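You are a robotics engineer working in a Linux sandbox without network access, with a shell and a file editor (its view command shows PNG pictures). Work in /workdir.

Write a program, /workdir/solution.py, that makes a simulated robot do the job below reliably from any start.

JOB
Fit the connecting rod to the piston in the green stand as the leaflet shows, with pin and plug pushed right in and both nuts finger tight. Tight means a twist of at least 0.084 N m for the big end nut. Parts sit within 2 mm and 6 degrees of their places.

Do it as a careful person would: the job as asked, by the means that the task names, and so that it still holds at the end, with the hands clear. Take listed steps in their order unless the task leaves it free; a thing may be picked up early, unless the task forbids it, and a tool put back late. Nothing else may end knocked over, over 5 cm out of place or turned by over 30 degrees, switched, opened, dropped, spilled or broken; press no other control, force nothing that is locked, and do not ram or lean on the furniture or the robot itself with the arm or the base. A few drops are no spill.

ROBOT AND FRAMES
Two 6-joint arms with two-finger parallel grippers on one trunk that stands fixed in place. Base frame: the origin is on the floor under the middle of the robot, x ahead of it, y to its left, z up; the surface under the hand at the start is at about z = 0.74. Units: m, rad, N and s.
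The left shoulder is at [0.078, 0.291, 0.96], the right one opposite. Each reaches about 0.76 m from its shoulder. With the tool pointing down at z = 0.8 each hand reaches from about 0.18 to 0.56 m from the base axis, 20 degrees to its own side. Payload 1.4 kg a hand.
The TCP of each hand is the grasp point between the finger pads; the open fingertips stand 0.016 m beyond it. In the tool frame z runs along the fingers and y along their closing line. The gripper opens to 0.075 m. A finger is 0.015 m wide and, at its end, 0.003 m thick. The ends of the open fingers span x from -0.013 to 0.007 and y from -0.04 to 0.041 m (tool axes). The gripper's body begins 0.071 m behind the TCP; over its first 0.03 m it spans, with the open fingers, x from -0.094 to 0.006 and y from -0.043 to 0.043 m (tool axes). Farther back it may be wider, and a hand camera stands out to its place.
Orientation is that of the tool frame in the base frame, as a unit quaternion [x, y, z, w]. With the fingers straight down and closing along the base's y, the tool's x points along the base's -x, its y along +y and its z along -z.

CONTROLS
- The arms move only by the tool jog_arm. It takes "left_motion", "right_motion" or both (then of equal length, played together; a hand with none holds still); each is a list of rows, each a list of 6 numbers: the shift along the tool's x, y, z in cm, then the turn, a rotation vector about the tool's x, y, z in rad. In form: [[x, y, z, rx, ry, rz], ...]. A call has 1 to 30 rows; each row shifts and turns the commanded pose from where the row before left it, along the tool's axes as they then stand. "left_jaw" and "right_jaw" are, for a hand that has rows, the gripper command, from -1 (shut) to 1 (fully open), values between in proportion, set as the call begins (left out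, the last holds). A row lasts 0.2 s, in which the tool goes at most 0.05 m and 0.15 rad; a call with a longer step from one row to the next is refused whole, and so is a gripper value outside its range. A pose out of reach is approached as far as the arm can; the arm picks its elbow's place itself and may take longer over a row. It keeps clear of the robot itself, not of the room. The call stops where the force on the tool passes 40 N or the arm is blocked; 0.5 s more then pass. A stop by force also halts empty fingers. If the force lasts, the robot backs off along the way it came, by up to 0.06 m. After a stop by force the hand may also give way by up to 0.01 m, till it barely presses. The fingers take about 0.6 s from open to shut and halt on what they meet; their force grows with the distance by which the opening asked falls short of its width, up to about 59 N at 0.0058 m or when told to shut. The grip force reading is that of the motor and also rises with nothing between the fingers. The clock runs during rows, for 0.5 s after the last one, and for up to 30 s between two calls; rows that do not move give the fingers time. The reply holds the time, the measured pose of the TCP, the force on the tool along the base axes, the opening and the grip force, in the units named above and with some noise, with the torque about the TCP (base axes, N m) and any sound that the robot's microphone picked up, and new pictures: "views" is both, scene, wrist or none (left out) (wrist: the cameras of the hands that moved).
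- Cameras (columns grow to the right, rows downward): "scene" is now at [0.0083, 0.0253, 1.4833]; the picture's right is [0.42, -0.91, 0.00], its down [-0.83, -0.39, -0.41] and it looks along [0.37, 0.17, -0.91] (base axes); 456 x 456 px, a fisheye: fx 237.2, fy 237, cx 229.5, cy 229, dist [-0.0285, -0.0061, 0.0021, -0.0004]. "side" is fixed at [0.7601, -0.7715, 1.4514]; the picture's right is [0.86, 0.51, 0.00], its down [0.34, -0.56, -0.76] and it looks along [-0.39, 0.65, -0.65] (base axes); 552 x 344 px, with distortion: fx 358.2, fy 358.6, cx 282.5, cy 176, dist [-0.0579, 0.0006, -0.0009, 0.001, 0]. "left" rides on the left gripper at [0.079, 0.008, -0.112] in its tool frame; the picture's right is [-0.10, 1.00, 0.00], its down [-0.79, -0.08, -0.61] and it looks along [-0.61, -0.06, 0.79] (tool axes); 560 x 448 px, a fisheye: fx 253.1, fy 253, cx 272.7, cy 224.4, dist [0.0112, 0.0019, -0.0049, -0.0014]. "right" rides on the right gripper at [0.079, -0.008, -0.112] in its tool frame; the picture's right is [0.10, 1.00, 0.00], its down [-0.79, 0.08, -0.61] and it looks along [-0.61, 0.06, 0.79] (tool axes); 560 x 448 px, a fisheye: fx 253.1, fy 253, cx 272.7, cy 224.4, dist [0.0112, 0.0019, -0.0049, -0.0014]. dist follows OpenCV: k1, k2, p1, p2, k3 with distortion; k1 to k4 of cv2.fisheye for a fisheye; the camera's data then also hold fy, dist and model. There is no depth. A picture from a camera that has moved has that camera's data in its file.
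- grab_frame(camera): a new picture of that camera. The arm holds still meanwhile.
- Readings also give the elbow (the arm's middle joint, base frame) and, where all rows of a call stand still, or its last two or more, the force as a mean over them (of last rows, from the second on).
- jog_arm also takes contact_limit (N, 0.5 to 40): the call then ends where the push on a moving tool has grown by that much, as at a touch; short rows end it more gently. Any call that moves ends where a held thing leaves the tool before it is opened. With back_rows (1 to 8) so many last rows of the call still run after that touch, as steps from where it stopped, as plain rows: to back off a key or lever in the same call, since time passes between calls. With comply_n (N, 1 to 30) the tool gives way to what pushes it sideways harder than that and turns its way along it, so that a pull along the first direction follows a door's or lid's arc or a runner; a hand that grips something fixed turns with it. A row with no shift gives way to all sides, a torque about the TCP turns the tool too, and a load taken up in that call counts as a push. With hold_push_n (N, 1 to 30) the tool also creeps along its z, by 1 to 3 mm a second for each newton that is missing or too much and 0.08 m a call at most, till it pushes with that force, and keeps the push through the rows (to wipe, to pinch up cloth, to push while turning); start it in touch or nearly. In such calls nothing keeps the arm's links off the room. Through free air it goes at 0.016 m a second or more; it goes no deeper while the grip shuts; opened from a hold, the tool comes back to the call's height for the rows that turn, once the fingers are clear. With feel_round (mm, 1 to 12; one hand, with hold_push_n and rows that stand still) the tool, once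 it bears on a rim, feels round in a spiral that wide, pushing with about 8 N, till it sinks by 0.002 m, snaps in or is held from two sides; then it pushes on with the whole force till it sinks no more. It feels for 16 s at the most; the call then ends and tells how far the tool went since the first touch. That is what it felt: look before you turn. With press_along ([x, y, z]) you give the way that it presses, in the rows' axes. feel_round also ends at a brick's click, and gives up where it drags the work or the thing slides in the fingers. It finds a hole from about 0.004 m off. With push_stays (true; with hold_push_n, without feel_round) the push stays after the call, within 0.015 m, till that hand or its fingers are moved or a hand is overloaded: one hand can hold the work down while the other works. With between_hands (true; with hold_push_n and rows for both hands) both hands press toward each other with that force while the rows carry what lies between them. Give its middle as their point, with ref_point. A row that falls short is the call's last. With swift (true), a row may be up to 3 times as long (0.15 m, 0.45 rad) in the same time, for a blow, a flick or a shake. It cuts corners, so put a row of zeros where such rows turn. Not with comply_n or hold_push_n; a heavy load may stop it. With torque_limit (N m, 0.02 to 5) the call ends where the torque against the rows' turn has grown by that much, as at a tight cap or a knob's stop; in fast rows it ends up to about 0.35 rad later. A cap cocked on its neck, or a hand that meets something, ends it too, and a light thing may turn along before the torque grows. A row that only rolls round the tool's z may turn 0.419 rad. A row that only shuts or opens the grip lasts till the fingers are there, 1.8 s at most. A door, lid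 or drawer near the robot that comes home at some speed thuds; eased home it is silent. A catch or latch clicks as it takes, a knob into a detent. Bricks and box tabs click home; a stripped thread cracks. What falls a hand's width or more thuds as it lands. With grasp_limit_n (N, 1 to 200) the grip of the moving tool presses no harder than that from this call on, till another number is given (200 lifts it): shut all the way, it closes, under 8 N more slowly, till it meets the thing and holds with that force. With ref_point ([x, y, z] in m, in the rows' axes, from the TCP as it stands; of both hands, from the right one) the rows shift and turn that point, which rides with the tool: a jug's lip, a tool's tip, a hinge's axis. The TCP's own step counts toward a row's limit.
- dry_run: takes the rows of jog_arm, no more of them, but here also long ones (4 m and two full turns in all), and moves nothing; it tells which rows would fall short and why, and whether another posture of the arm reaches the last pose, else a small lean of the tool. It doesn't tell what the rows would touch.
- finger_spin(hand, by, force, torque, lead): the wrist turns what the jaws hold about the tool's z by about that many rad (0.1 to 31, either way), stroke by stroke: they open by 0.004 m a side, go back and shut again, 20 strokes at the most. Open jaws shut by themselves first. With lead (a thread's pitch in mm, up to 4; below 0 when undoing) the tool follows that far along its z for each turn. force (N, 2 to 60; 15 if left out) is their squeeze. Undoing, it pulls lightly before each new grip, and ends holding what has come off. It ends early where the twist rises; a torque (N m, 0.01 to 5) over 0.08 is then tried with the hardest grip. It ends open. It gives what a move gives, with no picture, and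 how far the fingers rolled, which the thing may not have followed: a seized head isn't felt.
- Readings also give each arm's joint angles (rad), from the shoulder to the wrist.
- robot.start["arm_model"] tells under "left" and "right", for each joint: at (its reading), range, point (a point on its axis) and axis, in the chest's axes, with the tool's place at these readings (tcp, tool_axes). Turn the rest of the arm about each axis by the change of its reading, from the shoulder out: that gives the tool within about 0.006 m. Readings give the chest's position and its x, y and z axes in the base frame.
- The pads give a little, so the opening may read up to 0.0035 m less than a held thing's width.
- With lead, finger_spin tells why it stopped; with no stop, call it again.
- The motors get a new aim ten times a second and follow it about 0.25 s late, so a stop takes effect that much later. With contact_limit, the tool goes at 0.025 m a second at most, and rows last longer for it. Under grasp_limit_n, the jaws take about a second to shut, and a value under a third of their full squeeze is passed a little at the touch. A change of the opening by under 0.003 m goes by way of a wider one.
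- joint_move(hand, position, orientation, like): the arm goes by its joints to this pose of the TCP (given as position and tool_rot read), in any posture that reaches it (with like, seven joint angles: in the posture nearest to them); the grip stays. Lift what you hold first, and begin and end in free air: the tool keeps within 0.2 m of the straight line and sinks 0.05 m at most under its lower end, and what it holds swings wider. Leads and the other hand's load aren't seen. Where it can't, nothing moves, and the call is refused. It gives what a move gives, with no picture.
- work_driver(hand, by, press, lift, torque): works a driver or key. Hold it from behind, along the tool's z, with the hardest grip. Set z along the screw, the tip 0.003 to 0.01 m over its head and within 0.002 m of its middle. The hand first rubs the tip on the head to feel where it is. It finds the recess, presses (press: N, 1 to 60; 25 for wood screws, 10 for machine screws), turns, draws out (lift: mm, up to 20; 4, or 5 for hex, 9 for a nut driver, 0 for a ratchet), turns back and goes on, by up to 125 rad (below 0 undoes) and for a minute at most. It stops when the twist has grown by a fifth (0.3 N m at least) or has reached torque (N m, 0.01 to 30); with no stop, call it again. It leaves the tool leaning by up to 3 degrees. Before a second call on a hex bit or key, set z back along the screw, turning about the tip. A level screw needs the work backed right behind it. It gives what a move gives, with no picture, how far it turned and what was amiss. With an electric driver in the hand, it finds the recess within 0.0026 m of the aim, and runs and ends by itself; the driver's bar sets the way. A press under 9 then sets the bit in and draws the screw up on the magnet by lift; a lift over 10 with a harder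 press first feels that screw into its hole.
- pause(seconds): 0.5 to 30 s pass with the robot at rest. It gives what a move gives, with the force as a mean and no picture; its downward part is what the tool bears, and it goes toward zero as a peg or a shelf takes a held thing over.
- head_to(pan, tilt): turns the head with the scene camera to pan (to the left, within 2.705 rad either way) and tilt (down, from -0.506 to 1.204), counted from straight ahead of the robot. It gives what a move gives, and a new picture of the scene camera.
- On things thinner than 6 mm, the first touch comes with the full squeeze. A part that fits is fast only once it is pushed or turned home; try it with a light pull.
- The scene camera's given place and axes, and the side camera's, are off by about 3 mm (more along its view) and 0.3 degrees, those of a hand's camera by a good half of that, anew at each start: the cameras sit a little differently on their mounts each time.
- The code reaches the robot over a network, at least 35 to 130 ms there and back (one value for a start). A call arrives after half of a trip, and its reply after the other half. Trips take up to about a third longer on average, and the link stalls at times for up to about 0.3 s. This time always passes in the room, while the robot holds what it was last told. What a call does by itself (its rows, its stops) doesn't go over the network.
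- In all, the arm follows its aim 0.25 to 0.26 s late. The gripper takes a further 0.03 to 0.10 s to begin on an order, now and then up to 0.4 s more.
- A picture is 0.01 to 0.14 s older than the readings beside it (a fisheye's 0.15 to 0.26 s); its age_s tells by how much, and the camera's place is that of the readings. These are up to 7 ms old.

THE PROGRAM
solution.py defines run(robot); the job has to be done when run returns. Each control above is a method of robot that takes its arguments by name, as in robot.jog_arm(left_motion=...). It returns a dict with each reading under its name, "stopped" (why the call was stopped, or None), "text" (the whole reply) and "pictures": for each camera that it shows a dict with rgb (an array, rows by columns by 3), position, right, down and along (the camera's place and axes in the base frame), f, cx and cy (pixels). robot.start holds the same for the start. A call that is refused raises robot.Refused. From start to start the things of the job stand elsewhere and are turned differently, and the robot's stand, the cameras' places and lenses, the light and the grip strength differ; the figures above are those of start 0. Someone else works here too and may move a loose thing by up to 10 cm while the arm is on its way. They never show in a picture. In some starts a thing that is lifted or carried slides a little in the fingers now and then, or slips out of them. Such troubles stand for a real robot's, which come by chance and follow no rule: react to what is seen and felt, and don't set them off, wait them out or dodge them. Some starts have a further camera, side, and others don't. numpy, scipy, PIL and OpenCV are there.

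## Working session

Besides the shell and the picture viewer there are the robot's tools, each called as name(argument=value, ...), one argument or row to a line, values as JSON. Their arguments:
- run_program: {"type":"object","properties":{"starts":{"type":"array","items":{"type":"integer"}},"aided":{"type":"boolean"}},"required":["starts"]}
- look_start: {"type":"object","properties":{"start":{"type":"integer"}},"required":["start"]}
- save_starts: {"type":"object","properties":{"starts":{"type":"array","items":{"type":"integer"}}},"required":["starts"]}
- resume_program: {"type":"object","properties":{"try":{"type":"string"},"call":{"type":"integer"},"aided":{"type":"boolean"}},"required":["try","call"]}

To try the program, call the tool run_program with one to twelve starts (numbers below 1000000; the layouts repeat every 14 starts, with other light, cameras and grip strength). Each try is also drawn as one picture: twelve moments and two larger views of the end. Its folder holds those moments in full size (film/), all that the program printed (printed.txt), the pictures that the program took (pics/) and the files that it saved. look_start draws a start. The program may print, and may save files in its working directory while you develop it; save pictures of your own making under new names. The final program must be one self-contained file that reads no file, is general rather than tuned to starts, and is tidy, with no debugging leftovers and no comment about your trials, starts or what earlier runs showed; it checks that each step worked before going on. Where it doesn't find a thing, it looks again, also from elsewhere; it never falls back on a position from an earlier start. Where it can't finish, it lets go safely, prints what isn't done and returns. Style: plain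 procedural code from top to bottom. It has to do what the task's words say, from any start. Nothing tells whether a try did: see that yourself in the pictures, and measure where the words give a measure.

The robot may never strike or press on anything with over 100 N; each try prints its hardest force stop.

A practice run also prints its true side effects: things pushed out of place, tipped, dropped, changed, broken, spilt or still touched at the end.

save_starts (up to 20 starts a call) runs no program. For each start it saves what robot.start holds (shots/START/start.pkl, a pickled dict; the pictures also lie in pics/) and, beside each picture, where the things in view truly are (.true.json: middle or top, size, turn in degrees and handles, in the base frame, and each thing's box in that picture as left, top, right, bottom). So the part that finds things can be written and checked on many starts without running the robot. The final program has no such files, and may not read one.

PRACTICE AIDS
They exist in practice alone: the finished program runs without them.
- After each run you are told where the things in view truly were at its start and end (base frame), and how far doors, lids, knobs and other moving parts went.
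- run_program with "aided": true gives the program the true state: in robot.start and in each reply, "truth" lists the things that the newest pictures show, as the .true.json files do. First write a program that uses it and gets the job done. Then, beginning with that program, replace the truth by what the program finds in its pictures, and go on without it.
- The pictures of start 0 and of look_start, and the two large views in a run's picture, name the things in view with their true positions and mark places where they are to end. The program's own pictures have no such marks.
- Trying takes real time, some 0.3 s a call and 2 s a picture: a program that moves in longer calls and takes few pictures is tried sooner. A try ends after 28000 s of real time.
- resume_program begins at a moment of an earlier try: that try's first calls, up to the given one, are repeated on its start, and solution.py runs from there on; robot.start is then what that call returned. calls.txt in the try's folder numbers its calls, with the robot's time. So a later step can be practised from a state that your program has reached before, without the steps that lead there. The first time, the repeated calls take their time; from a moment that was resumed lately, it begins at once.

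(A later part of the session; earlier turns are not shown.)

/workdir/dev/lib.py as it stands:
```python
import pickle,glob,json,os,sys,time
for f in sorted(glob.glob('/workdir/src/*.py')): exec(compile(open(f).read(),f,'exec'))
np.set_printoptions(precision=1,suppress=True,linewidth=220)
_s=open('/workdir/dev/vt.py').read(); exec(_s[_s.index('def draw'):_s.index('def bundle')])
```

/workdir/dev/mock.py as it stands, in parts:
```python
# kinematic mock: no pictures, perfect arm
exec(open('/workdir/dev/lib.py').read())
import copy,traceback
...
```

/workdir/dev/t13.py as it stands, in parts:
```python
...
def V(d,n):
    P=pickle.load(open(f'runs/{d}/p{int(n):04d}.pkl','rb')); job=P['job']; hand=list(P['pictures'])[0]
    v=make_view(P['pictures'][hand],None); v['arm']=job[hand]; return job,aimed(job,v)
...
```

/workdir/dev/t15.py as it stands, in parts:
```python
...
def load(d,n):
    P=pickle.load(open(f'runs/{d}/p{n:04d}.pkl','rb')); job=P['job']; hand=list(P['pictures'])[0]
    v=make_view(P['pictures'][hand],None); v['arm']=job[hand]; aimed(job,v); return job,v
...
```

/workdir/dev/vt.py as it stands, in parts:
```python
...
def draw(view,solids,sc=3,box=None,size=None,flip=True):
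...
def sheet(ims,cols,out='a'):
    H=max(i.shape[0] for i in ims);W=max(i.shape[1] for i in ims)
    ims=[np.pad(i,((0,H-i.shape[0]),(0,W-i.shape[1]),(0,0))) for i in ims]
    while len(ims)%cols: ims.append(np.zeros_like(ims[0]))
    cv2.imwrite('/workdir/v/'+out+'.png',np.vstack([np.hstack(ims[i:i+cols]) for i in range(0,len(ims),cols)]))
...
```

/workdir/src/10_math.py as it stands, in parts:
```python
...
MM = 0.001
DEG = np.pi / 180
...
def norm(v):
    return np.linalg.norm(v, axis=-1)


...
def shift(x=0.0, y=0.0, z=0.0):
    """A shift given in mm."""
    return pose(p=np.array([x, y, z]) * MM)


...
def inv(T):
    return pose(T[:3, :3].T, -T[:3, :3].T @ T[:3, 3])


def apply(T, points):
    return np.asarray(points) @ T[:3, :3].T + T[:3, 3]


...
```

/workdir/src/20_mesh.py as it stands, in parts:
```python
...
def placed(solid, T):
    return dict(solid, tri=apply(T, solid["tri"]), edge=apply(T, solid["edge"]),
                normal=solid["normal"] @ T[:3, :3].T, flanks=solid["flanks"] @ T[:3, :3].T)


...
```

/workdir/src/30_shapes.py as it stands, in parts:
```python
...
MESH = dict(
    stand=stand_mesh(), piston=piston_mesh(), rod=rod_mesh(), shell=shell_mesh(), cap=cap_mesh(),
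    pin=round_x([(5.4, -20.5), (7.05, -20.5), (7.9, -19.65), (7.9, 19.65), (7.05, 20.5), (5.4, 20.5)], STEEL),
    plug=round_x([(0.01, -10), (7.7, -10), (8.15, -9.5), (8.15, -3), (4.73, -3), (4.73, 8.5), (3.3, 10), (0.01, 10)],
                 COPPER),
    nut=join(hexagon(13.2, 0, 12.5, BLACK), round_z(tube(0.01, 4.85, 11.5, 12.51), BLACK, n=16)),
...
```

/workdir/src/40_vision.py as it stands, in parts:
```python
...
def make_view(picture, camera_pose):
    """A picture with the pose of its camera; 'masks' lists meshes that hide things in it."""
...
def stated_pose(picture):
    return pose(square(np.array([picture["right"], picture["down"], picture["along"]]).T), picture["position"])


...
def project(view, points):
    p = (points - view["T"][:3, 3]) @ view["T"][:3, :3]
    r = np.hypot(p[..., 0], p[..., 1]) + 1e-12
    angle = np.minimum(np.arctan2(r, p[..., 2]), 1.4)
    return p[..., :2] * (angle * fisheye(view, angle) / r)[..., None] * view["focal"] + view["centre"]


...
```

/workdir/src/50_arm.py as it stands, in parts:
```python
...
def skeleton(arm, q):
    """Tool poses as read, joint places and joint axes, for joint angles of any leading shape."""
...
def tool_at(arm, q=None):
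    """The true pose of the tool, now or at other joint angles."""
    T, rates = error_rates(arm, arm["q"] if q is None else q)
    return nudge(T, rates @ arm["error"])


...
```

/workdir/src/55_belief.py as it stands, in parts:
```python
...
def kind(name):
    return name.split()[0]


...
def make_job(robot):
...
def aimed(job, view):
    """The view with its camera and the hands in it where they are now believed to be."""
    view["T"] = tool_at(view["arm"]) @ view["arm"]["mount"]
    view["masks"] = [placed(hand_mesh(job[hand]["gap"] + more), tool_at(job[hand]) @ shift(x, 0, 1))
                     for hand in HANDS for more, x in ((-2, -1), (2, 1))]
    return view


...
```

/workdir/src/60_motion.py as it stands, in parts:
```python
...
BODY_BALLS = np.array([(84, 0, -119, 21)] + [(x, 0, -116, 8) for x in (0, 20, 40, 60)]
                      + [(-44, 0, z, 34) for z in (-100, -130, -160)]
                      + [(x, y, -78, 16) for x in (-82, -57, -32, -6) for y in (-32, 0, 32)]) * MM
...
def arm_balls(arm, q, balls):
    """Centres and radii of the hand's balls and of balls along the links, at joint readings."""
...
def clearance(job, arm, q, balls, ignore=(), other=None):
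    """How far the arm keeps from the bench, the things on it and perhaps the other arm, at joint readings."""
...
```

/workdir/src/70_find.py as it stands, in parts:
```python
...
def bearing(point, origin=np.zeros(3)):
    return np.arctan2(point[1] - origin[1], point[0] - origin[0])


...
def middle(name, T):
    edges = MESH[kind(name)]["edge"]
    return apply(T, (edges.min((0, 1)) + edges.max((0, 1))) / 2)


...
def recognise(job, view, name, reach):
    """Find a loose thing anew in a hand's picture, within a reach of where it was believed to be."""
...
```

```bash
cd /workdir; for s in 8 10; do echo == $s; grep -v "fit \[\|mount\|trim \|survey\|grasp \|   ->" runs/029_start$s/log.txt | sed 's/ [0-9]*s\]/]/; s/\(0\.[0-9][0-9]\)[0-9]*/\1/g' | cut -c1-120 | awk '{printf "%s%s", ($3=="recognise"||$3=="shut") ? " |" : "\n", ($3=="recognise") ? $1" r "$NF : ($3=="shut") ? " shut "$4 : $0}'; done
```

```text
== 8

[52 121s] CHECKPOINT cal |[54 r 0.64
[54 126s] plan plug left 0.4 None 0.44 | shut 18.3 | shut 14.399999999999999
[72 160s] PICKED plug 0
[74 164s] DROP plug 1 5 [479.2 -70.1 848.4] |[77 r 0.48 |[83 r 0.58 |[85 r 0.60
[85 198s] plan plug right 1.5 [ 0.  -1.   0.3  0.3] [] |[90 r 0.53 |[92 r 0.55
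[92 213s] plan plug right 1.6 [ 0.2 -1.   0.   0.3] [] | shut 15.0 |[110 r 0.55 |[112 r 0.67
[112 253s] plan plug left 0.3 None 0.26 |[123 r 0.63 |[125 r 0.69
[125 288s] plan plug left 1.0 None 0.96 |[136 r 0.58 |[138 r 0.64
[138 322s] plan plug left 1.7 None 1.6594365480804774 | shut 14.6
[152 351s] PICKED plug 1
[154 356s] DROP plug 6 8 [515.6   1.8 787.5] |[158 r 0.51 |[161 r 0.45 |[167 r 0.47 |[174 r 0.67 |[178 r 0.47 |[183 r 0.59 |[185 r 0.43 |[187 r 0.40 |[189 r 0.49
[189 468s] FAILED plug not found [([0.56, -0.08, 0.74], 83.0, 73)] |[192 r 0.85
[192 479s] plan shell right 2.2 [-0.5 -0.8  0.4  0.4] [] | shut 23.900000000000002 |[210 r 0.96
[210 525s] plan shell left 0.5 None 0.49 | shut 38.6
[225 547s] PICKED shell 0
[227 551s] NOTE jog_arm None heard: thud
[227 551s] DROP shell 5 18 [507.6  62.1 898.7] |[229 r 0.83 |[232 r 0.95
[232 564s] plan shell right 1.6 None 1.5729635854227908 | shut 38.6
[246 597s] PICKED shell 1
[248 602s] DROP shell 10 17 [545.4 -27.2 995.5] |[253 r 0.72 |[255 r 0.71
[255 621s] plan shell left 1.0 None 1.0345071027856891 | shut 38.6
[269 651s] PICKED shell 2 |[281 r 0.86
[281 678s] plan cap right 0.6 None 0.59 | shut 65.9
[292 696s] PICKED cap 0
[294 702s] NOTE jog_arm None heard: thud
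[294 702s] DROP cap 13 19 [560.1   6.6 983.4] |[300 r 0.71 |[302 r 0.68
[302 723s] plan cap left 1.8 [-0.6 -0.5  0.6  0.5] 0.95 | shut 65.9 |[321 r 0.86 |[323 r 0.89
[323 774s] plan cap left 0.6 None 0.60 | shut 65.9
[332 791s] PICKED cap 1
[334 795s] DROP cap 5 16 [583.5 194.6 849.9] |[336 r 0.77 |[338 r 0.89
[338 806s] plan cap left 1.3 None 1.2707701948337664 | shut 65.9
[347 824s] NOTE jog_arm stopped in row 11 (left hand): the held thing left the tool; the commanded pose is now the measu
[348 825s] SLIPPED cap |[353 r 0.68
[353 838s] plan nut 1 right 0.7 None 0.69 | shut 12.200000000000001
[367 858s] PICKED nut 1 0
[369 862s] NOTE jog_arm None heard: thud
[369 862s] DROP nut 1 4 11 [ 558.8 -138.2  955.4] |[371 r 0.75 |[373 r 0.75
[373 870s] plan nut 1 right 0.6 None 0.62 | shut 12.5
[383 889s] PICKED nut 1 1
[385 893s] NOTE jog_arm None heard: thud
[385 893s] DROP nut 1 5 16 [573.5 -84.9 916.9] |[387 r 0.75 |[390 r 0.74
[390 907s] plan nut 1 right 0.6 None 0.59 | shut 12.3
[401 927s] PICKED nut 1 2 |[411 r 0.87
[411 948s] plan rod left 2.0 [-0.6  0.8  0.2  0.3] [] | shut 18.1 |[428 r 0.83
[428 992s] plan rod right 0.5 None 0.51 | shut 18.3
[436 1008s] PICKED rod 0
[438 1012s] DROP rod 2 16 [403.4 -11.9 789.3] |[440 r 0.67 |[444 r 0.88
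[444 1031s] plan rod right 0.5 None 0.53 | shut 18.1
[455 1058s] PICKED rod 1
[457 1064s] DROP rod 7 18 [455.7  -2.5 787. ] |[460 r 0.75 |[463 r 0.86
[463 1085s] plan rod right 1.8 [-0.6 -0.8  0.2  0.4] [] | shut 18.8 |[481 r 0.88 |[483 r 0.86
[483 1144s] plan rod left 0.5 None 0.45 | shut 18.3
[491 1161s] PICKED rod 2 |[501 r 0.56
[501 1183s] plan pin left 0.6 None 0.58 |[512 r 0.91
[512 1218s] plan pin left 0.5 None 0.54 | shut 18.3 | shut 14.8
[535 1257s] PICKED pin 0
[536 1259s] DROP pin 0 4 [485.5 -67.6 784.7] |[540 r 0.0 |[546 r 0.71 |[552 r 0.0 |[558 r 0.0 |[560 r 0.36 |[562 r 0.0
[562 1346s] FAILED pin not found [([0.44, -0.13, 0.75], -128.0, 90)]== 10

[52 108s] CHECKPOINT cal |[55 r 0.88
[55 120s] plan cap left 3.0 [-0.8  0.6  0.2  0.4] [] | shut 18.7 |[71 r 0.92
[71 155s] plan cap right 1.1 None 1.073164472514704 | shut 65.9
[87 186s] PICKED cap 0
[89 192s] NOTE jog_arm None heard: thud
[89 192s] DROP cap 6 9 [618.4 -52.1 968.8] |[95 r 0.76 |[99 r 0.77
[99 223s] plan cap left 1.5 [0.3 0.9 0.2 0.3] 0.48 | shut 65.9 |[116 r 0.91 |[118 r 0.89
[118 266s] plan cap right 1.1 None 1.0744001015499058 | shut 65.9
[130 293s] PICKED cap 1
[132 297s] DROP cap 1 8 [487.2 184.4 844.9] |[136 r 0.91 |[138 r 0.90
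[138 318s] plan cap right 1.8 None 1.778179317890344 | shut 65.9
[149 344s] PICKED cap 2 |[159 r 0.73
[159 365s] plan nut 1 right 0.9 None 0.85 | shut 12.1
[169 384s] PICKED nut 1 0
[171 389s] NOTE jog_arm None heard: thud
[171 389s] DROP nut 1 7 11 [624.3 -53.7 935.7] |[176 r 0.73 |[178 r 0.75
[178 406s] plan nut 1 right 0.8 None 0.79 | shut 12.1
[191 428s] PICKED nut 1 1
[193 431s] DROP nut 1 1 11 [ 644.2 -315.9  821.4] |[195 r 0.64 |[197 r 0.76
[197 438s] plan nut 1 right 0.8 None 0.79 | shut 12.1
[208 456s] PICKED nut 1 2 |[218 r 0.88
[218 478s] plan rod right 0.9 None 0.93 | shut 17.9
[228 508s] PICKED rod 0
[230 515s] DROP rod 8 19 [542.8 -34.8 807.9] |[232 r 0.76 |[236 r 0.71
[236 539s] plan rod left 2.2 [-0.6  0.7  0.4  0.4] [] | shut 18.3 |[254 r 0.89 |[257 r 0.83
[257 588s] plan rod right 0.5 None 0.54 | shut 18.3
[268 614s] PICKED rod 1
[270 618s] DROP rod 2 16 [461.7 -30.5 796.8] |[272 r 0.70 |[276 r 0.83
[276 637s] plan rod right 0.6 None 0.58 | shut 18.3
[286 661s] PICKED rod 2 |[295 r 0.88
[295 676s] plan pin right 0.7 None 0.67 | shut 14.8
[306 697s] PICKED pin 0
[308 701s] DROP pin 4 8 [523.5 -58.4 787.9] |[310 r 0.53 |[312 r 0.57
[312 710s] plan pin right 0.8 None 0.80 | shut 14.8
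[325 732s] PICKED pin 1
[327 736s] DROP pin 4 6 [554.9 -47.3 785.9] |[329 r 0.46 |[334 r 0.62 |[336 r 0.51
[336 757s] plan pin left 3.4 [-0.5  0.7  0.5  0.5] []
[345 784s] NOTE jog_arm stopped in row 1 (left hand): the held thing left the tool; the commanded pose is now the measur | shut 0.0 |[351 r 0.48 |[357 r 0.55 |[359 r 0.32 |[366 r 0.56 |[368 r 0.55
[368 850s] plan pin right 1.4 None 1.3849431473700968 | shut 14.8
[386 886s] PICKED pin 2 |[395 r 0.87
[395 903s] plan plug right 0.4 None 0.43 | shut 14.399999999999999
[406 922s] PICKED plug 0
[408 926s] DROP plug 4 11 [500.2 -95.6 796.6] |[411 r 0.45 |[417 r 0.53 |[419 r 0.45 |[425 r 0.63 |[427 r 0.52
[427 982s] plan plug left 4.1 [-0.5  0.3  0.8  0.5] [] |[434 r 0.48 |[440 r 0.0 |[447 r 0.0 |[453 r 0.0 |[456 r 0.0 |[459 r 0.0
[459 1083s] FAILED plug not found [([0.56, -0.04, 0.74], -104.0, 73)] |[462 r 0.81
[462 1096s] plan shell left 2.5 [-0.7  0.6  0.4  0.5] [] | shut 24.2 |[478 r 0.93
[478 1141s] plan shell right 0.6 None 0.64 | shut 38.6
[498 1178s] PICKED shell 0
[500 1183s] NOTE jog_arm None heard: thud
[500 1183s] DROP shell 7 10 [613.1 -25.7 953.8] |[509 r 0.0 |[511 r 0.0 |[516 r 0.0
[516 1233s] FAILED shell not found [([0.93, 0.09, 0.75], 138.0, 0)]
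```

```bash
cd /workdir; cat > dev/rec.py <<'E'
# usage: rec.py DIR:n:name ... ; re-run recognise offline and draw
exec(open('/workdir/dev/lib.py').read())
def log(*a): print(*a, end=' ')
def tru(P, name):
    word = dict(rod='conn', pin='gud').get(name, name.split()[0])
    return [(t['centre'], t['yaw'], t['tilt']) for t in P['truth'] or [] if word in t['name']]
o=dict(a.split('=') for a in sys.argv if '=' in a); ims=[]; size=tuple(map(int,o.get('size','400x333').split('x')))
for a in [a for a in sys.argv[1:] if '=' not in a]:
    d,ns,name=a.split(':'); name=name.replace('_',' ')
    for n in ns.split(','):
        P=pickle.load(open(f'runs/{d}/p{int(n):04d}.pkl','rb')); job=P['job']
        hand=[h for h in P['pictures']][0]; v=make_view(P['pictures'][hand],None); v['arm']=job[hand]; aimed(job,v)
        t0=time.time(); print(d,n,end=' '); r=recognise(job,v,name,float(o.get('reach',0.16))); T=job['at'][name]
        print(r,'%.1fs'%(time.time()-t0),middle(name,T)*1e3,T[2,:3],round(bearing(T[:3,2 if name=='rod' else 0])/DEG),tru(P,name))
        px=project(v,placed(MESH[kind(name)],T)['edge'][:,0]); m=float(o.get('m',20))
        if not r and tru(P,name):
            c=min((np.array(t[0]) for t in tru(P,name)),key=lambda c:norm(c-T[:3,3])); px=project(v,c+np.array([[1,1,0],[-1,-1,0],[1,-1,0],[-1,1,0]])*np.ptp(MESH[kind(name)]['edge'],axis=(0,1)).max()/2)
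        ims.append(draw(v,[placed(MESH[kind(name)],T if 'raw' not in o else shift(0,0,5000))],box=[0,0,560,448] if 'all' in o else [*(px.min(0)-m),*(px.max(0)+m)],size=size,flip=True))
sheet(ims,int(o.get('cols',4)))
E
python3 dev/rec.py 029_start8:77,83,85,110,112,158,161,185:plug 029_start10:411,427:plug 029_start3:383,413:plug m=10
```

```text
029_start8 77 recognise plug 2 0.4879239544213866 False 0.8s [519.9   5.6 747. ] [-0.3  0.   1. ] 82 [([0.288, -0.297, 0.747], -135.0, 73)]
029_start8 83 recognise plug 2 0.5800044531375017 True 0.6s [ 292.1 -292.2  747. ] [-0.3  0.   1. ] 167 [([0.288, -0.297, 0.747], -135.0, 73)]
029_start8 85 recognise plug 2 0.606450784735974 True 0.7s [ 291.6 -292.9  747. ] [-0.3 -0.   1. ] 164 [([0.288, -0.297, 0.747], -135.0, 73)]
029_start8 110 recognise plug 2 0.5527024893324147 True 0.7s [ 308.7 -143.1  747. ] [-0.3 -0.   1. ] -83 [([0.302, -0.147, 0.747], 3.0, 73)]
029_start8 112 recognise plug 2 0.6716068783828005 True 0.7s [ 309.3 -143.1  747. ] [-0.3 -0.   1. ] -83 [([0.302, -0.147, 0.747], 3.0, 73)]
029_start8 158 recognise plug 2 0.5104668240372234 True 0.7s [574.5 -80.5 747. ] [-0.3  0.   1. ] 160 [([0.569, -0.087, 0.747], 83.0, 73)]
029_start8 161 recognise plug 2 0.4577109829995029 False 0.7s [578.3 -87.8 747. ] [-0.3  0.   1. ] -16 [([0.569, -0.087, 0.747], 83.0, 73)]
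029_start8 185 recognise plug 2 0.4331045988977042 False 0.5s [577.  -84.1 747. ] [-0.3  0.   1. ] -30 [([0.569, -0.087, 0.747], 83.0, 73)]
029_start10 411 recognise plug 2 0.4568827018077546 False 0.6s [557.  -37.1 747. ] [-0.3  0.   1. ] 130 [([0.565, -0.041, 0.747], -104.0, 73)]
029_start10 427 recognise plug 2 0.5235821267051036 True 0.5s [562.4 -39.8 747. ] [-0.3  0.   1. ] -70 [([0.565, -0.041, 0.747], -104.0, 73)]
029_start3 383 recognise plug 2 0.8034717209522518 True 0.6s [ 489.2 -500.8  747. ] [-0.3 -0.   1. ] -60 [([0.469, -0.49, 0.747], -146.0, 73)]
029_start3 413 recognise plug 2 0.27100734751800826 False 0.4s [ 490.2 -511.   747. ] [-0.3  0.   1. ] -16 [([0.472, -0.498, 0.748], -111.0, 90)]
```

View /workdir/v/a.png

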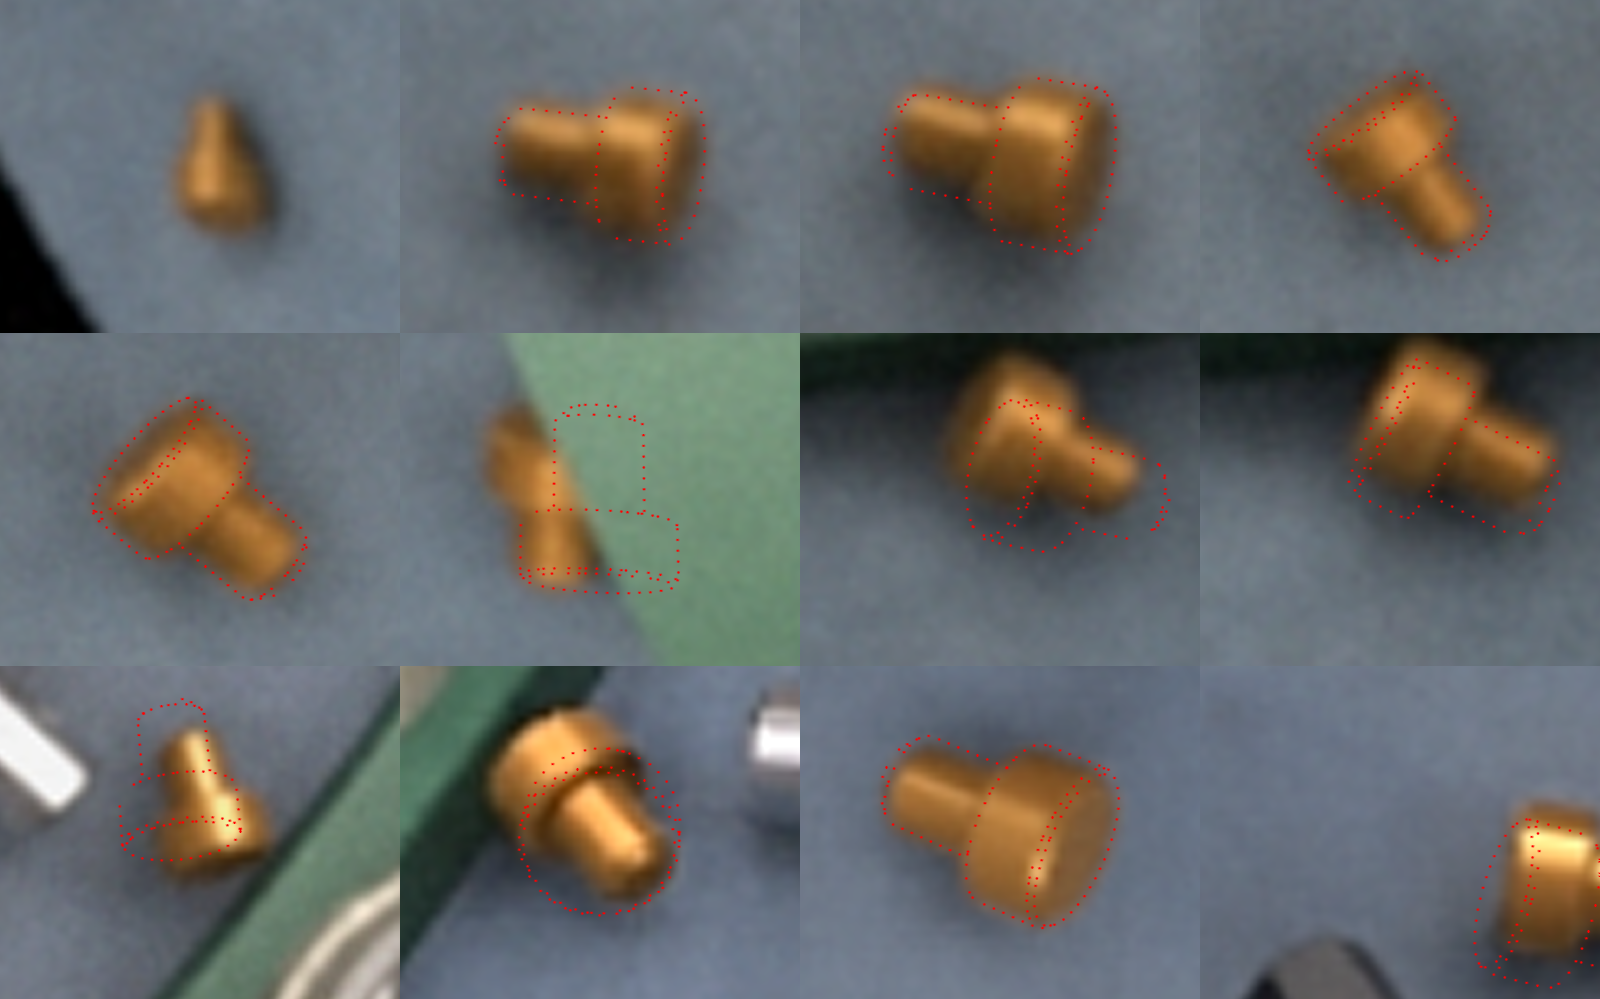

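```bash
cd /workdir; python3 dev/rec.py 029_start3:274,279,284:rod 029_start1:549,554:rod 029_start1:468:nut_1 029_start8:540:pin 029_start3:322:pin 029_start1:326:shell 029_start10:329,336:pin 029_start3:231:nut_1 m=25; grep "survey rod" runs/029_start3/log.txt | head -5; grep -A12 "^\[143 330s.*plan" runs/029_start1/log.txt | cut -c1-120; sed -n '/^149 /,/^186 /p' runs/029_start1/trace.txt | head -40
```

```text
029_start3 274 recognise rod 2 0.3174470736600433 False 0.8s [ 706.  -216.1  749.3] [ 1. -0.  0.] 103 [([0.7, -0.204, 0.749], -167.0, 90)]
029_start3 279 recognise rod 2 0.37314552297135484 False 0.8s [ 706.  -216.1  749.3] [ 1. -0.  0.] 103 [([0.7, -0.204, 0.749], -167.0, 90)]
029_start3 284 recognise rod 2 0.3618763346840312 False 0.7s [ 706.  -216.1  749.3] [ 1. -0.  0.] 103 [([0.7, -0.204, 0.749], -167.0, 90)]
029_start1 549 recognise rod 2 0.42162298038029616 False 1.8s [400.5 -30.3 749.3] [1. 0. 0.] 180 [([0.47, 0.039, 0.756], 153.0, 87)]
029_start1 554 recognise rod 2 0.4040763090371101 False 2.1s [480.1  42.1 749.3] [ 1. -0. -0.] 58 [([0.47, 0.039, 0.756], 153.0, 87)]
029_start1 468 recognise nut 1 0 0.0 False 0.2s [505.1 -69.8 746.3] [0. 0. 1.] 0 [([0.684, -0.016, 0.746], 102.0, 0), ([0.453, -0.11, 0.756], -49.0, 0)]
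029_start8 540 recognise pin 0 0.0 False 0.3s [485.5 -67.6 747.9] [0. 0. 1.] 0 [([0.447, -0.135, 0.758], -128.0, 90)]
029_start3 322 recognise pin 2 0.42040393988775476 False 0.4s [ 732.3 -274.4  747.9] [ 0. -0.  1.] 119 [([0.413, -0.312, 0.761], -148.0, 0)]
029_start1 326 recognise shell 16 0.8983665515592095 True 1.4s [463.9 -67.4 752.5] [ 1. -0. -0.] -58 [([0.457, -0.069, 0.752], -86.0, 90)]
029_start10 329 recognise pin 2 0.46260690030254775 False 0.6s [527.5 -57.  747.9] [-0.  0.  1.] -5 [([0.529, -0.057, 0.748], -90.0, 90)]
029_start10 336 recognise pin 2 0.51787266748103 True 0.6s [529.5 -36.8 747.9] [0. 0. 1.] 1 [([0.529, -0.057, 0.748], -90.0, 90)]
029_start3 231 recognise nut 1 16 0.8573238494886798 True 0.7s [ 303.3 -312.4  746.5] [-0.  1. -0.] 67 [([0.286, -0.3, 0.746], -114.0, 90), ([0.442, -0.508, 0.746], 23.0, 90)]
[10 15s 25s] survey rod 1 0 [ 721.2 -281.2  749.3]
[137 285s 390s] survey rod 0 0 [ 721.2 -281.2  749.3]
[277 562s 711s] survey rod 0 0 [ 721.2 -281.2  749.3]
[282 578s 728s] survey rod 0 0 [ 721.2 -281.2  749.3]
[287 595s 749s] survey rod 1 1 [ 721.2 -281.2  749.3]
[143 330s 414s] plan plug right 0.4 None 0.4237906337977121
[145 337s 421s]   fit ['plug'] 0.37 [ 0.3 -0.2  0.  -0.1  0.1  0.7]
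[145 337s 421s]   fit ['plug'] 0.89 [ 1.  -3.7 -2.9 -1.7  4.   0.6]
[148 340s 425s]   fit ['plug'] 0.89 [-0.5 -0.1  0.1 -0.1  0.7  0.1]
[158 352s 436s]   trim False 9 [1.  0.4 1.3]
[168 361s 448s]   trim False 9 [ 1.5 -0.   1.4]
[169 363s 450s]   shut 18.4 [-2.6  0.6  0.3]
[176 371s 458s]   trim True 6 [1.  0.3 0.7]
[177 372s 459s]   trim True 0 [0.8 0.6 0.7]
[178 374s 461s]   shut 18.4 [-1.2  0.4 -0.9]
[182 379s 466s]   trim True 3 [-0.3 -0.4  0.7]
[183 380s 467s]   trim True 0 [-0.  -0.4  0.7]
[184 382s 469s]   shut 14.399999999999999 [-0.5 -0.1 -2.6]
149 j10 r tip -141.4 -174.8 17.0 | dq -2 95 8 -103 -9 -8 | e -0 1 -3 -7 4 4 | g 31.8 0 | F -0 -0 -1
150 j2 r tip -141.2 -176.1 16.8 | dq -3 1 0 -0 4 1 | e 1 21 -2 0 17 -1 | g 31.8 0 | F -1 -1 2
151 j2 r tip -141.3 -175.7 16.8 | dq -1 -0 0 0 0 -0 | e 0 24 -2 0 18 0 | g 31.8 0 | F -1 -0 2
152 j2 r tip -141.3 -175.2 17.0 | dq 1 -0 0 -0 1 0 | e -1 26 -2 0 -1 -0 | g 31.8 0 | F -1 -1 3
153 j2 r tip -141.1 -175.6 16.7 | dq -0 2 0 -2 0 -0 | e 0 28 -2 2 0 0 | g 31.8 0 | F -2 -1 4
154 j2 r tip -141.2 -175.7 16.6 | dq 0 0 -0 0 0 -0 | e -0 31 -2 -0 -0 0 | g 31.8 0 | F -3 -1 6
155 j2 r tip -141.0 -175.8 16.8 | dq -0 -0 -0 -0 0 -0 | e 0 33 -2 0 -0 0 | g 31.8 0 | F -1 -1 4
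156 j2 r tip -141.0 -175.6 16.7 | dq 1 0 0 -1 1 0 | e -0 36 -3 1 -1 -0 | g 31.8 0 | F -4 -0 7
157 j2 r tip -140.9 -175.6 16.6 | dq 0 1 -1 -1 0 -0 | e -0 35 -2 1 -0 0 | g 31.8 0 | F -3 -1 7
158 j2 r tip -140.8 -175.6 16.6 | dq 0 -0 -0 -0 -0 -0 | e -0 36 -2 0 0 0 | g 31.8 0 | F -4 -0 7
159 j2 r tip -140.6 -176.6 16.6 | dq -2 -0 0 0 0 -0 | e 1 -1 -3 -0 -0 0 | g 31.8 0 | F -3 -0 2
160 j2 r tip -141.0 -175.3 16.7 | dq 2 -0 -0 -0 1 1 | e -1 21 -2 0 -14 -1 | g 31.8 0 | F -2 -1 4
161 j2 r tip -140.8 -175.8 16.8 | dq 0 -0 -0 -0 -0 0 | e -0 23 -2 0 -15 -0 | g 31.8 0 | F -2 -2 4
162 j2 r tip -140.8 -175.4 16.6 | dq 1 1 -0 -0 0 -0 | e -1 25 -2 0 -18 0 | g 31.8 0 | F -1 -0 4
163 j2 r tip -140.8 -175.7 16.7 | dq -0 -1 1 -0 -2 0 | e 0 -1 -3 18 1 -0 | g 31.8 0 | F 0 -0 2
164 j2 r tip -140.3 -176.9 16.9 | dq -4 -1 -0 0 0 0 | e 2 29 -2 -0 -0 -0 | g 31.8 0 | F -1 -0 3
165 j2 r tip -140.6 -175.7 16.8 | dq 2 1 -1 -0 1 -0 | e -1 30 -2 0 -24 0 | g 31.8 0 | F -1 -0 5
166 j2 r tip -140.1 -176.8 16.5 | dq -2 1 -0 -1 -2 -0 | e 1 -2 -2 22 -25 0 | g 31.8 0 | F -0 0 2
167 j2 r tip -140.9 -175.1 16.7 | dq 4 -1 1 0 0 1 | e -2 -0 -3 25 -29 -1 | g 31.8 0 | F 0 -0 1
168 j2 r tip -140.2 -176.3 16.7 | dq -3 1 -0 -1 -0 -0 | e 2 33 -2 1 16 0 | g 31.8 0 | F -2 -1 6
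169 j5 r tip -139.7 -175.2 16.9 | dq 4 2 1 -7 5 0 | e -1 31 -3 8 11 0 | g 18.4 30 | F -2 -0 4
170 j6 r tip -139.3 -177.5 16.9 | dq -1 1 -1 2 9 -0 | e 0 -2 -2 -2 -8 0 | g 32.4 0 | F 0 -0 0
171 j2 r tip -140.4 -175.1 16.9 | dq -1 -3 -0 6 -16 0 | e 0 -20 -2 23 -9 -0 | g 32.4 0 | F 1 1 -3
172 j2 r tip -141.2 -176.3 16.7 | dq -3 -2 1 6 -1 0 | e 2 0 -3 19 16 -0 | g 32.4 0 | F 0 1 -0
173 j2 r tip -141.5 -175.2 16.7 | dq 1 0 0 -0 -0 -0 | e -1 -2 -2 23 0 0 | g 32.4 0 | F -0 -1 0
174 j2 r tip -141.4 -175.4 16.7 | dq 1 -0 -0 -0 0 0 | e -0 -1 -2 27 -0 -0 | g 32.4 0 | F -0 0 -1
175 j2 r tip -141.4 -175.6 16.7 | dq -0 -0 0 -0 0 1 | e 0 -1 -3 30 -0 -0 | g 32.4 0 | F 1 0 0
176 j2 r tip -141.6 -175.2 16.7 | dq 2 -0 -1 2 2 -0 | e -1 -1 -2 31 -2 0 | g 32.4 0 | F -0 -2 0
177 j2 r tip -141.7 -175.3 16.7 | dq 0 -1 0 1 -2 0 | e -0 -1 -3 -1 2 -0 | g 32.4 0 | F 0 -0 -0
178 j5 r tip -141.4 -175.9 16.8 | dq -1 0 0 -2 1 0 | e 1 -1 -3 1 1 -0 | g 18.4 28 | F 0 0 -0
179 j6 r tip -141.5 -175.9 16.9 | dq -1 -0 -1 2 0 0 | e 0 -1 -2 -2 -0 -0 | g 32.2 0 | F 0 0 -1
180 j2 r tip -144.3 -176.3 16.6 | dq 1 -7 -1 21 -1 -1 | e -1 -18 -1 21 -11 1 | g 32.2 0 | F 2 1 -2
181 j2 r tip -144.1 -176.5 17.1 | dq 0 -2 1 -2 0 0 | e -0 21 -4 -19 -0 -0 | g 32.2 0 | F -0 -0 1
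182 j2 r tip -143.4 -176.5 17.5 | dq -1 0 0 -4 -0 0 | e 0 23 -3 -22 0 -0 | g 32.2 0 | F -0 -0 1
183 j2 r tip -143.2 -176.4 17.5 | dq -0 1 -0 -1 0 -1 | e 0 -2 -2 1 -0 1 | g 32.2 0 | F 0 1 -0
184 j5 r tip -143.1 -176.2 17.5 | dq -1 -0 -0 0 -2 -0 | e 0 -2 -2 1 1 1 | g 14.4 30 | F 0 0 -0
185 j11 r tip -143.5 -176.8 45.5 | dq -2 -115 -13 127 2 4 | e -0 0 -4 -15 -1 -1 | g 14.4 30 | F 0 0 0
187 j4 r tip -127.9 -156.1 45.8 | dq 37 60 -108 65 23 29 | e 3 -4 -2 -13 3 0 | g 14.4 30 | F 1 0 0
188 j5 r tip -103.7 -104.2 46.8 | dq 98 118 -206 101 62 66 | e -5 -2 -7 -11 -5 -6 | g 30.4 0 | F -0 1 -0
189 j25 r tip -67.0 -127.6 78.2 | dq -364 585 -1313 1486 -626 587 | e 1 -15 9 7 -12 5 | g 75.0 0 | F 2 0 0
```

View /workdir/v/a.png

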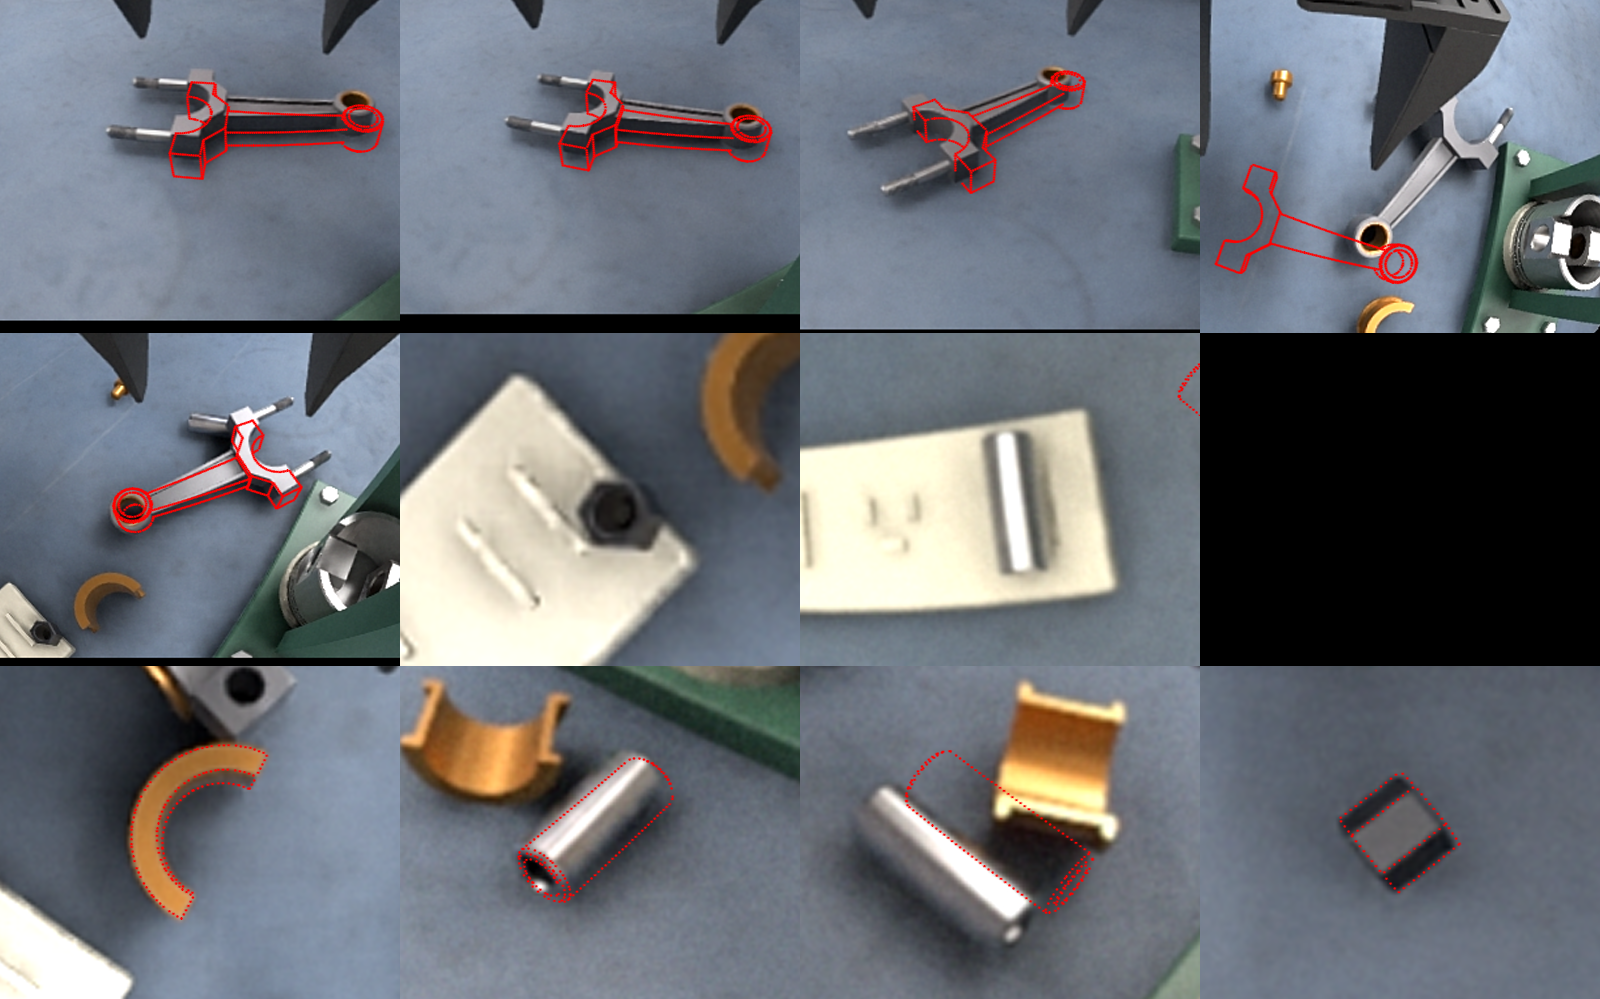

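```bash
cd /workdir; ls runs/029_start3/p023*; python3 - <<'E'
exec(open('dev/lib.py').read())
P=pickle.load(open('runs/029_start3/p0234.pkl','rb')); job=P['job']; arm=job['right']
np.set_printoptions(precision=2)
print(arm['q'], tool_at(arm)); T,pl,ax=skeleton(arm,arm['q']); print(pl*1e3); S=job['at']['stand']; print(apply(inv(S),pl)*1e3)
print(clearance(job,arm,arm['q'],BODY_BALLS))
E
grep -n "shut\|plan plug" runs/029_start*/log.txt | grep -A3 "plan plug.*None" | grep shut | cut -c1-100; grep -h "leant\|struck\|bump" runs/0[12]*/log.txt | cut -c1-140 | sort -k5 | uniq -c -f4 | head -20
```

```text
runs/029_start3/p0231.pkl
runs/029_start3/p0234.pkl
[-0.06  0.78  1.56  1.33 -0.02  0.31] [[-0.77  0.38 -0.51  0.31]
 [ 0.41  0.91  0.05 -0.31]
 [ 0.48 -0.17 -0.86  0.79]
 [ 0.    0.    0.    1.  ]]
[[  60.   -300.2   960.1 ]
 [  79.96 -301.41  960.1 ]
 [ 266.02 -312.64 1147.  ]
 [ 445.38 -323.48  970.01]
 [ 407.67 -321.2   906.31]
 [ 407.67 -321.2   906.31]]
[[-387.76 -322.01  220.1 ]
 [-372.67 -308.89  220.1 ]
 [-232.01 -186.59  407.  ]
 [ -96.4   -68.68  230.02]
 [-124.91  -93.48  166.31]
 [-124.91  -93.48  166.31]]
0.05591972269418645
runs/029_start1/log.txt:121:[169 363s 450s]   shut 18.4 [-2.6  0.6  0.3]
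runs/029_start1/log.txt:124:[178 374s 461s]   shut 18.4 [-1.2  0.4 -0.9]
runs/029_start1/log.txt:127:[184 382s 469s]   shut 14.399999999999999 [-0.5 -0.1 -2.6]
runs/029_start1/log.txt:146:[205 417s 508s]   shut 14.399999999999999 [-0.7 -0.  -0.1]
runs/029_start1/log.txt:163:[223 470s 559s]   shut 13.4 [-0.6 -1.5 -0.6]
runs/029_start1/log.txt:189:[255 546s 635s]   shut 14.399999999999999 [-1.6 -0.2 -0.2]
runs/029_start1/log.txt:201:[272 579s 671s]   shut 38.6 [ 1.  -0.5  0.3]
runs/029_start1/log.txt:211:[295 636s 728s]   shut 38.8 [ 0.4 -0.1 -0.2]
runs/029_start10/log.txt:316:[404 920s 1054s]   shut 14.399999999999999 [ 0.3  0.1 -0.4]
runs/029_start10/log.txt:406:[469 1121s 1299s]   shut 24.2 [-0.2  0.  -0.3]
runs/029_start3/log.txt:300:[351 745s 913s]   shut 14.5 [ 0.3  0.1 -0.1]
runs/029_start8/log.txt:38:[65 151s 197s]   shut 18.3 [-0.8  0.   0.1]
runs/029_start8/log.txt:41:[70 158s 204s]   shut 14.399999999999999 [-0.1 -0.8 -0.8]
runs/029_start8/log.txt:121:[150 348s 426s]   shut 14.6 [-0.1 -0.2 -0. ]
runs/029_start8/log.txt:187:[200 498s 587s]   shut 23.900000000000002 [-0.7 -0.1 -0.7]
runs/029_start8/log.txt:197:[223 544s 631s]   shut 38.6 [-0.4 -2.2  0.1]
      1 [235 485s 621s] NOTE jog_arm None the right forearm leant on something, up to 22 N
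      1 [236 486s 622s] NOTE jog_arm None the right forearm leant on something, up to 5 N
      2 [232 481s 616s] NOTE jog_arm None the right forearm leant on something, up to 6 N
      1 [243 496s 633s] NOTE jog_arm None the right forearm leant on something, up to 7 N
      1 [233 482s 617s] NOTE joint_move None the right forearm leant on something, up to 5 N
```

```bash
cd /workdir; ls runs/029_start3/film/ ; python3 - <<'E'
import cv2,glob
fs=sorted(glob.glob('runs/029_start3/film/*'))
ims=[cv2.resize(cv2.imread(f),(800,600)) for f in (fs[5],fs[6])]
cv2.imwrite('v/a.png',cv2.hconcat(ims))
E
sed -n '/^232 /,/^243 /p' runs/029_start3/trace.txt
```

```text
00_0s.png
01_46s.png
02_138s.png
03_222s.png
04_396s.png
05_562s.png
06_661s.png
07_703s.png
08_803s.png
09_884s.png
10_906s.png
11_919s.png
232 j18 r tip -207.6 -156.4 38.4 | dq -226 158 -124 238 -64 607 | e -15 7 2 -10 0 -3 | g 29.8 0 | F -1 1 1
233 j0 r tip -207.3 -156.7 38.4 | dq 0 -0 -0 0 1 -1 | e -15 7 2 -10 -1 -1 | g 29.8 0 | F 0 1 0
235 j10 r tip -212.2 -163.9 12.7 | dq -8 79 12 -59 3 -0 | e -8 -3 -11 -19 -3 -1 | g 29.8 0 | F -2 1 -1
236 j2 r tip -210.6 -165.5 12.0 | dq -2 -0 1 -3 11 2 | e 1 -29 -4 -36 8 -2 | g 29.8 0 | F 1 1 -1
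237 j2 r tip -210.9 -165.0 11.8 | dq 1 0 -0 -1 0 -2 | e -1 -34 -2 -40 -0 2 | g 29.8 0 | F 0 0 -1
238 j2 r tip -210.6 -164.9 11.4 | dq 1 -2 2 -4 1 2 | e -0 -36 -5 -41 -0 -2 | g 29.8 0 | F 1 0 -2
239 j2 r tip -209.7 -163.1 11.1 | dq 4 -5 2 -8 -0 -1 | e -2 -35 -4 -39 0 0 | g 29.8 0 | F 2 1 -2
240 j2 r tip -207.3 -162.1 10.2 | dq 1 -8 5 -14 5 1 | e -0 -30 -8 -30 7 -1 | g 29.8 0 | F 1 -0 -2
241 j2 r tip -207.1 -161.9 10.1 | dq -0 -1 0 -1 -1 -0 | e 0 -1 -3 1 1 0 | g 29.8 0 | F 1 -0 -1
242 j5 r tip -207.7 -163.1 10.9 | dq -0 1 -0 6 2 -2 | e 0 -2 -2 -4 -1 2 | g 12.2 30 | F -0 -0 -0
243 j11 r tip -211.5 -162.1 42.9 | dq -6 -67 -15 109 -24 0 | e -7 -2 -7 -19 2 -1 | g 12.2 30 | F -0 0 -1
```

View /workdir/v/a.png

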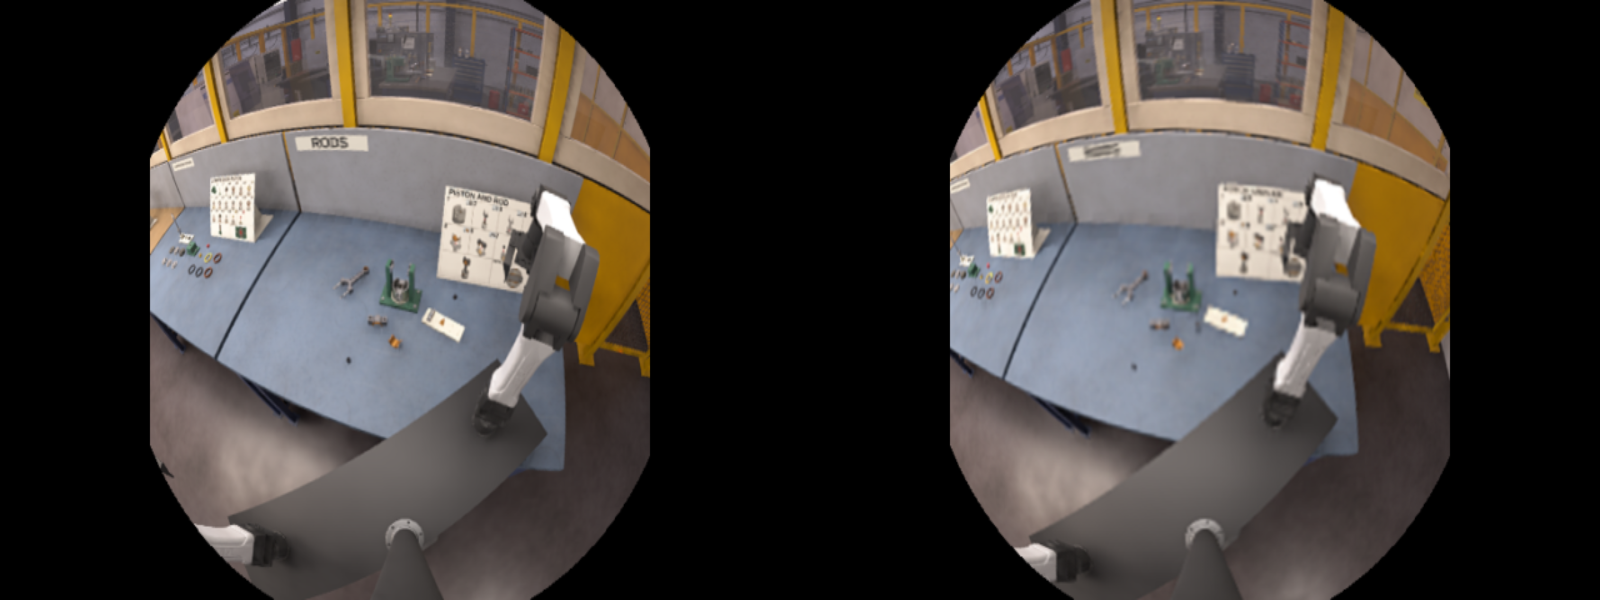

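```bash
cd /workdir; python3 - <<'E'
exec(open('dev/lib.py').read())
S=pickle.load(open('shots/0/start.pkl','rb'))
R=type('R',(),dict(start=S)); job=make_job(R)
p=S['pictures']['side']; T=stated_pose(p); K=np.array([[p['f'],0,p['cx']],[0,p['fy'],p['cy']],[0,0,1]])
k=6; im=cv2.resize(p['rgb'][...,::-1],None,fx=k,fy=k,interpolation=cv2.INTER_CUBIC); raw=im.copy()
def pr(x): return cv2.projectPoints(apply(inv(T),np.atleast_2d(x)),np.zeros(3),np.zeros(3),K,np.array(p['dist']))[0][:,0]
arm=job['right']; c,r=arm_balls(arm,arm['q'],BODY_BALLS)
for ci,ri,px in zip(c,r,pr(c)): cv2.circle(im,tuple(np.int32(px*k)),int(ri/norm(ci-T[:3,3])*p['f']*k),(0,0,255),1)
pl=skeleton(arm,arm['q'])[1]; ax=skeleton(arm,arm['q'])[2]
for d in range(0,121,20): cv2.circle(im,tuple(np.int32(pr(pl[4]-ax[4]*d*MM)[0]*k)),4,(0,255,0),-1)
px=np.int32(pr(pl[4])[0]*k); sl=(slice(max(px[1]-450,0),px[1]+400),slice(max(px[0]-400,0),px[0]+400))
cv2.imwrite('v/a.png',cv2.hconcat([raw[sl],im[sl]]))
E
```

```text
(no output)
```

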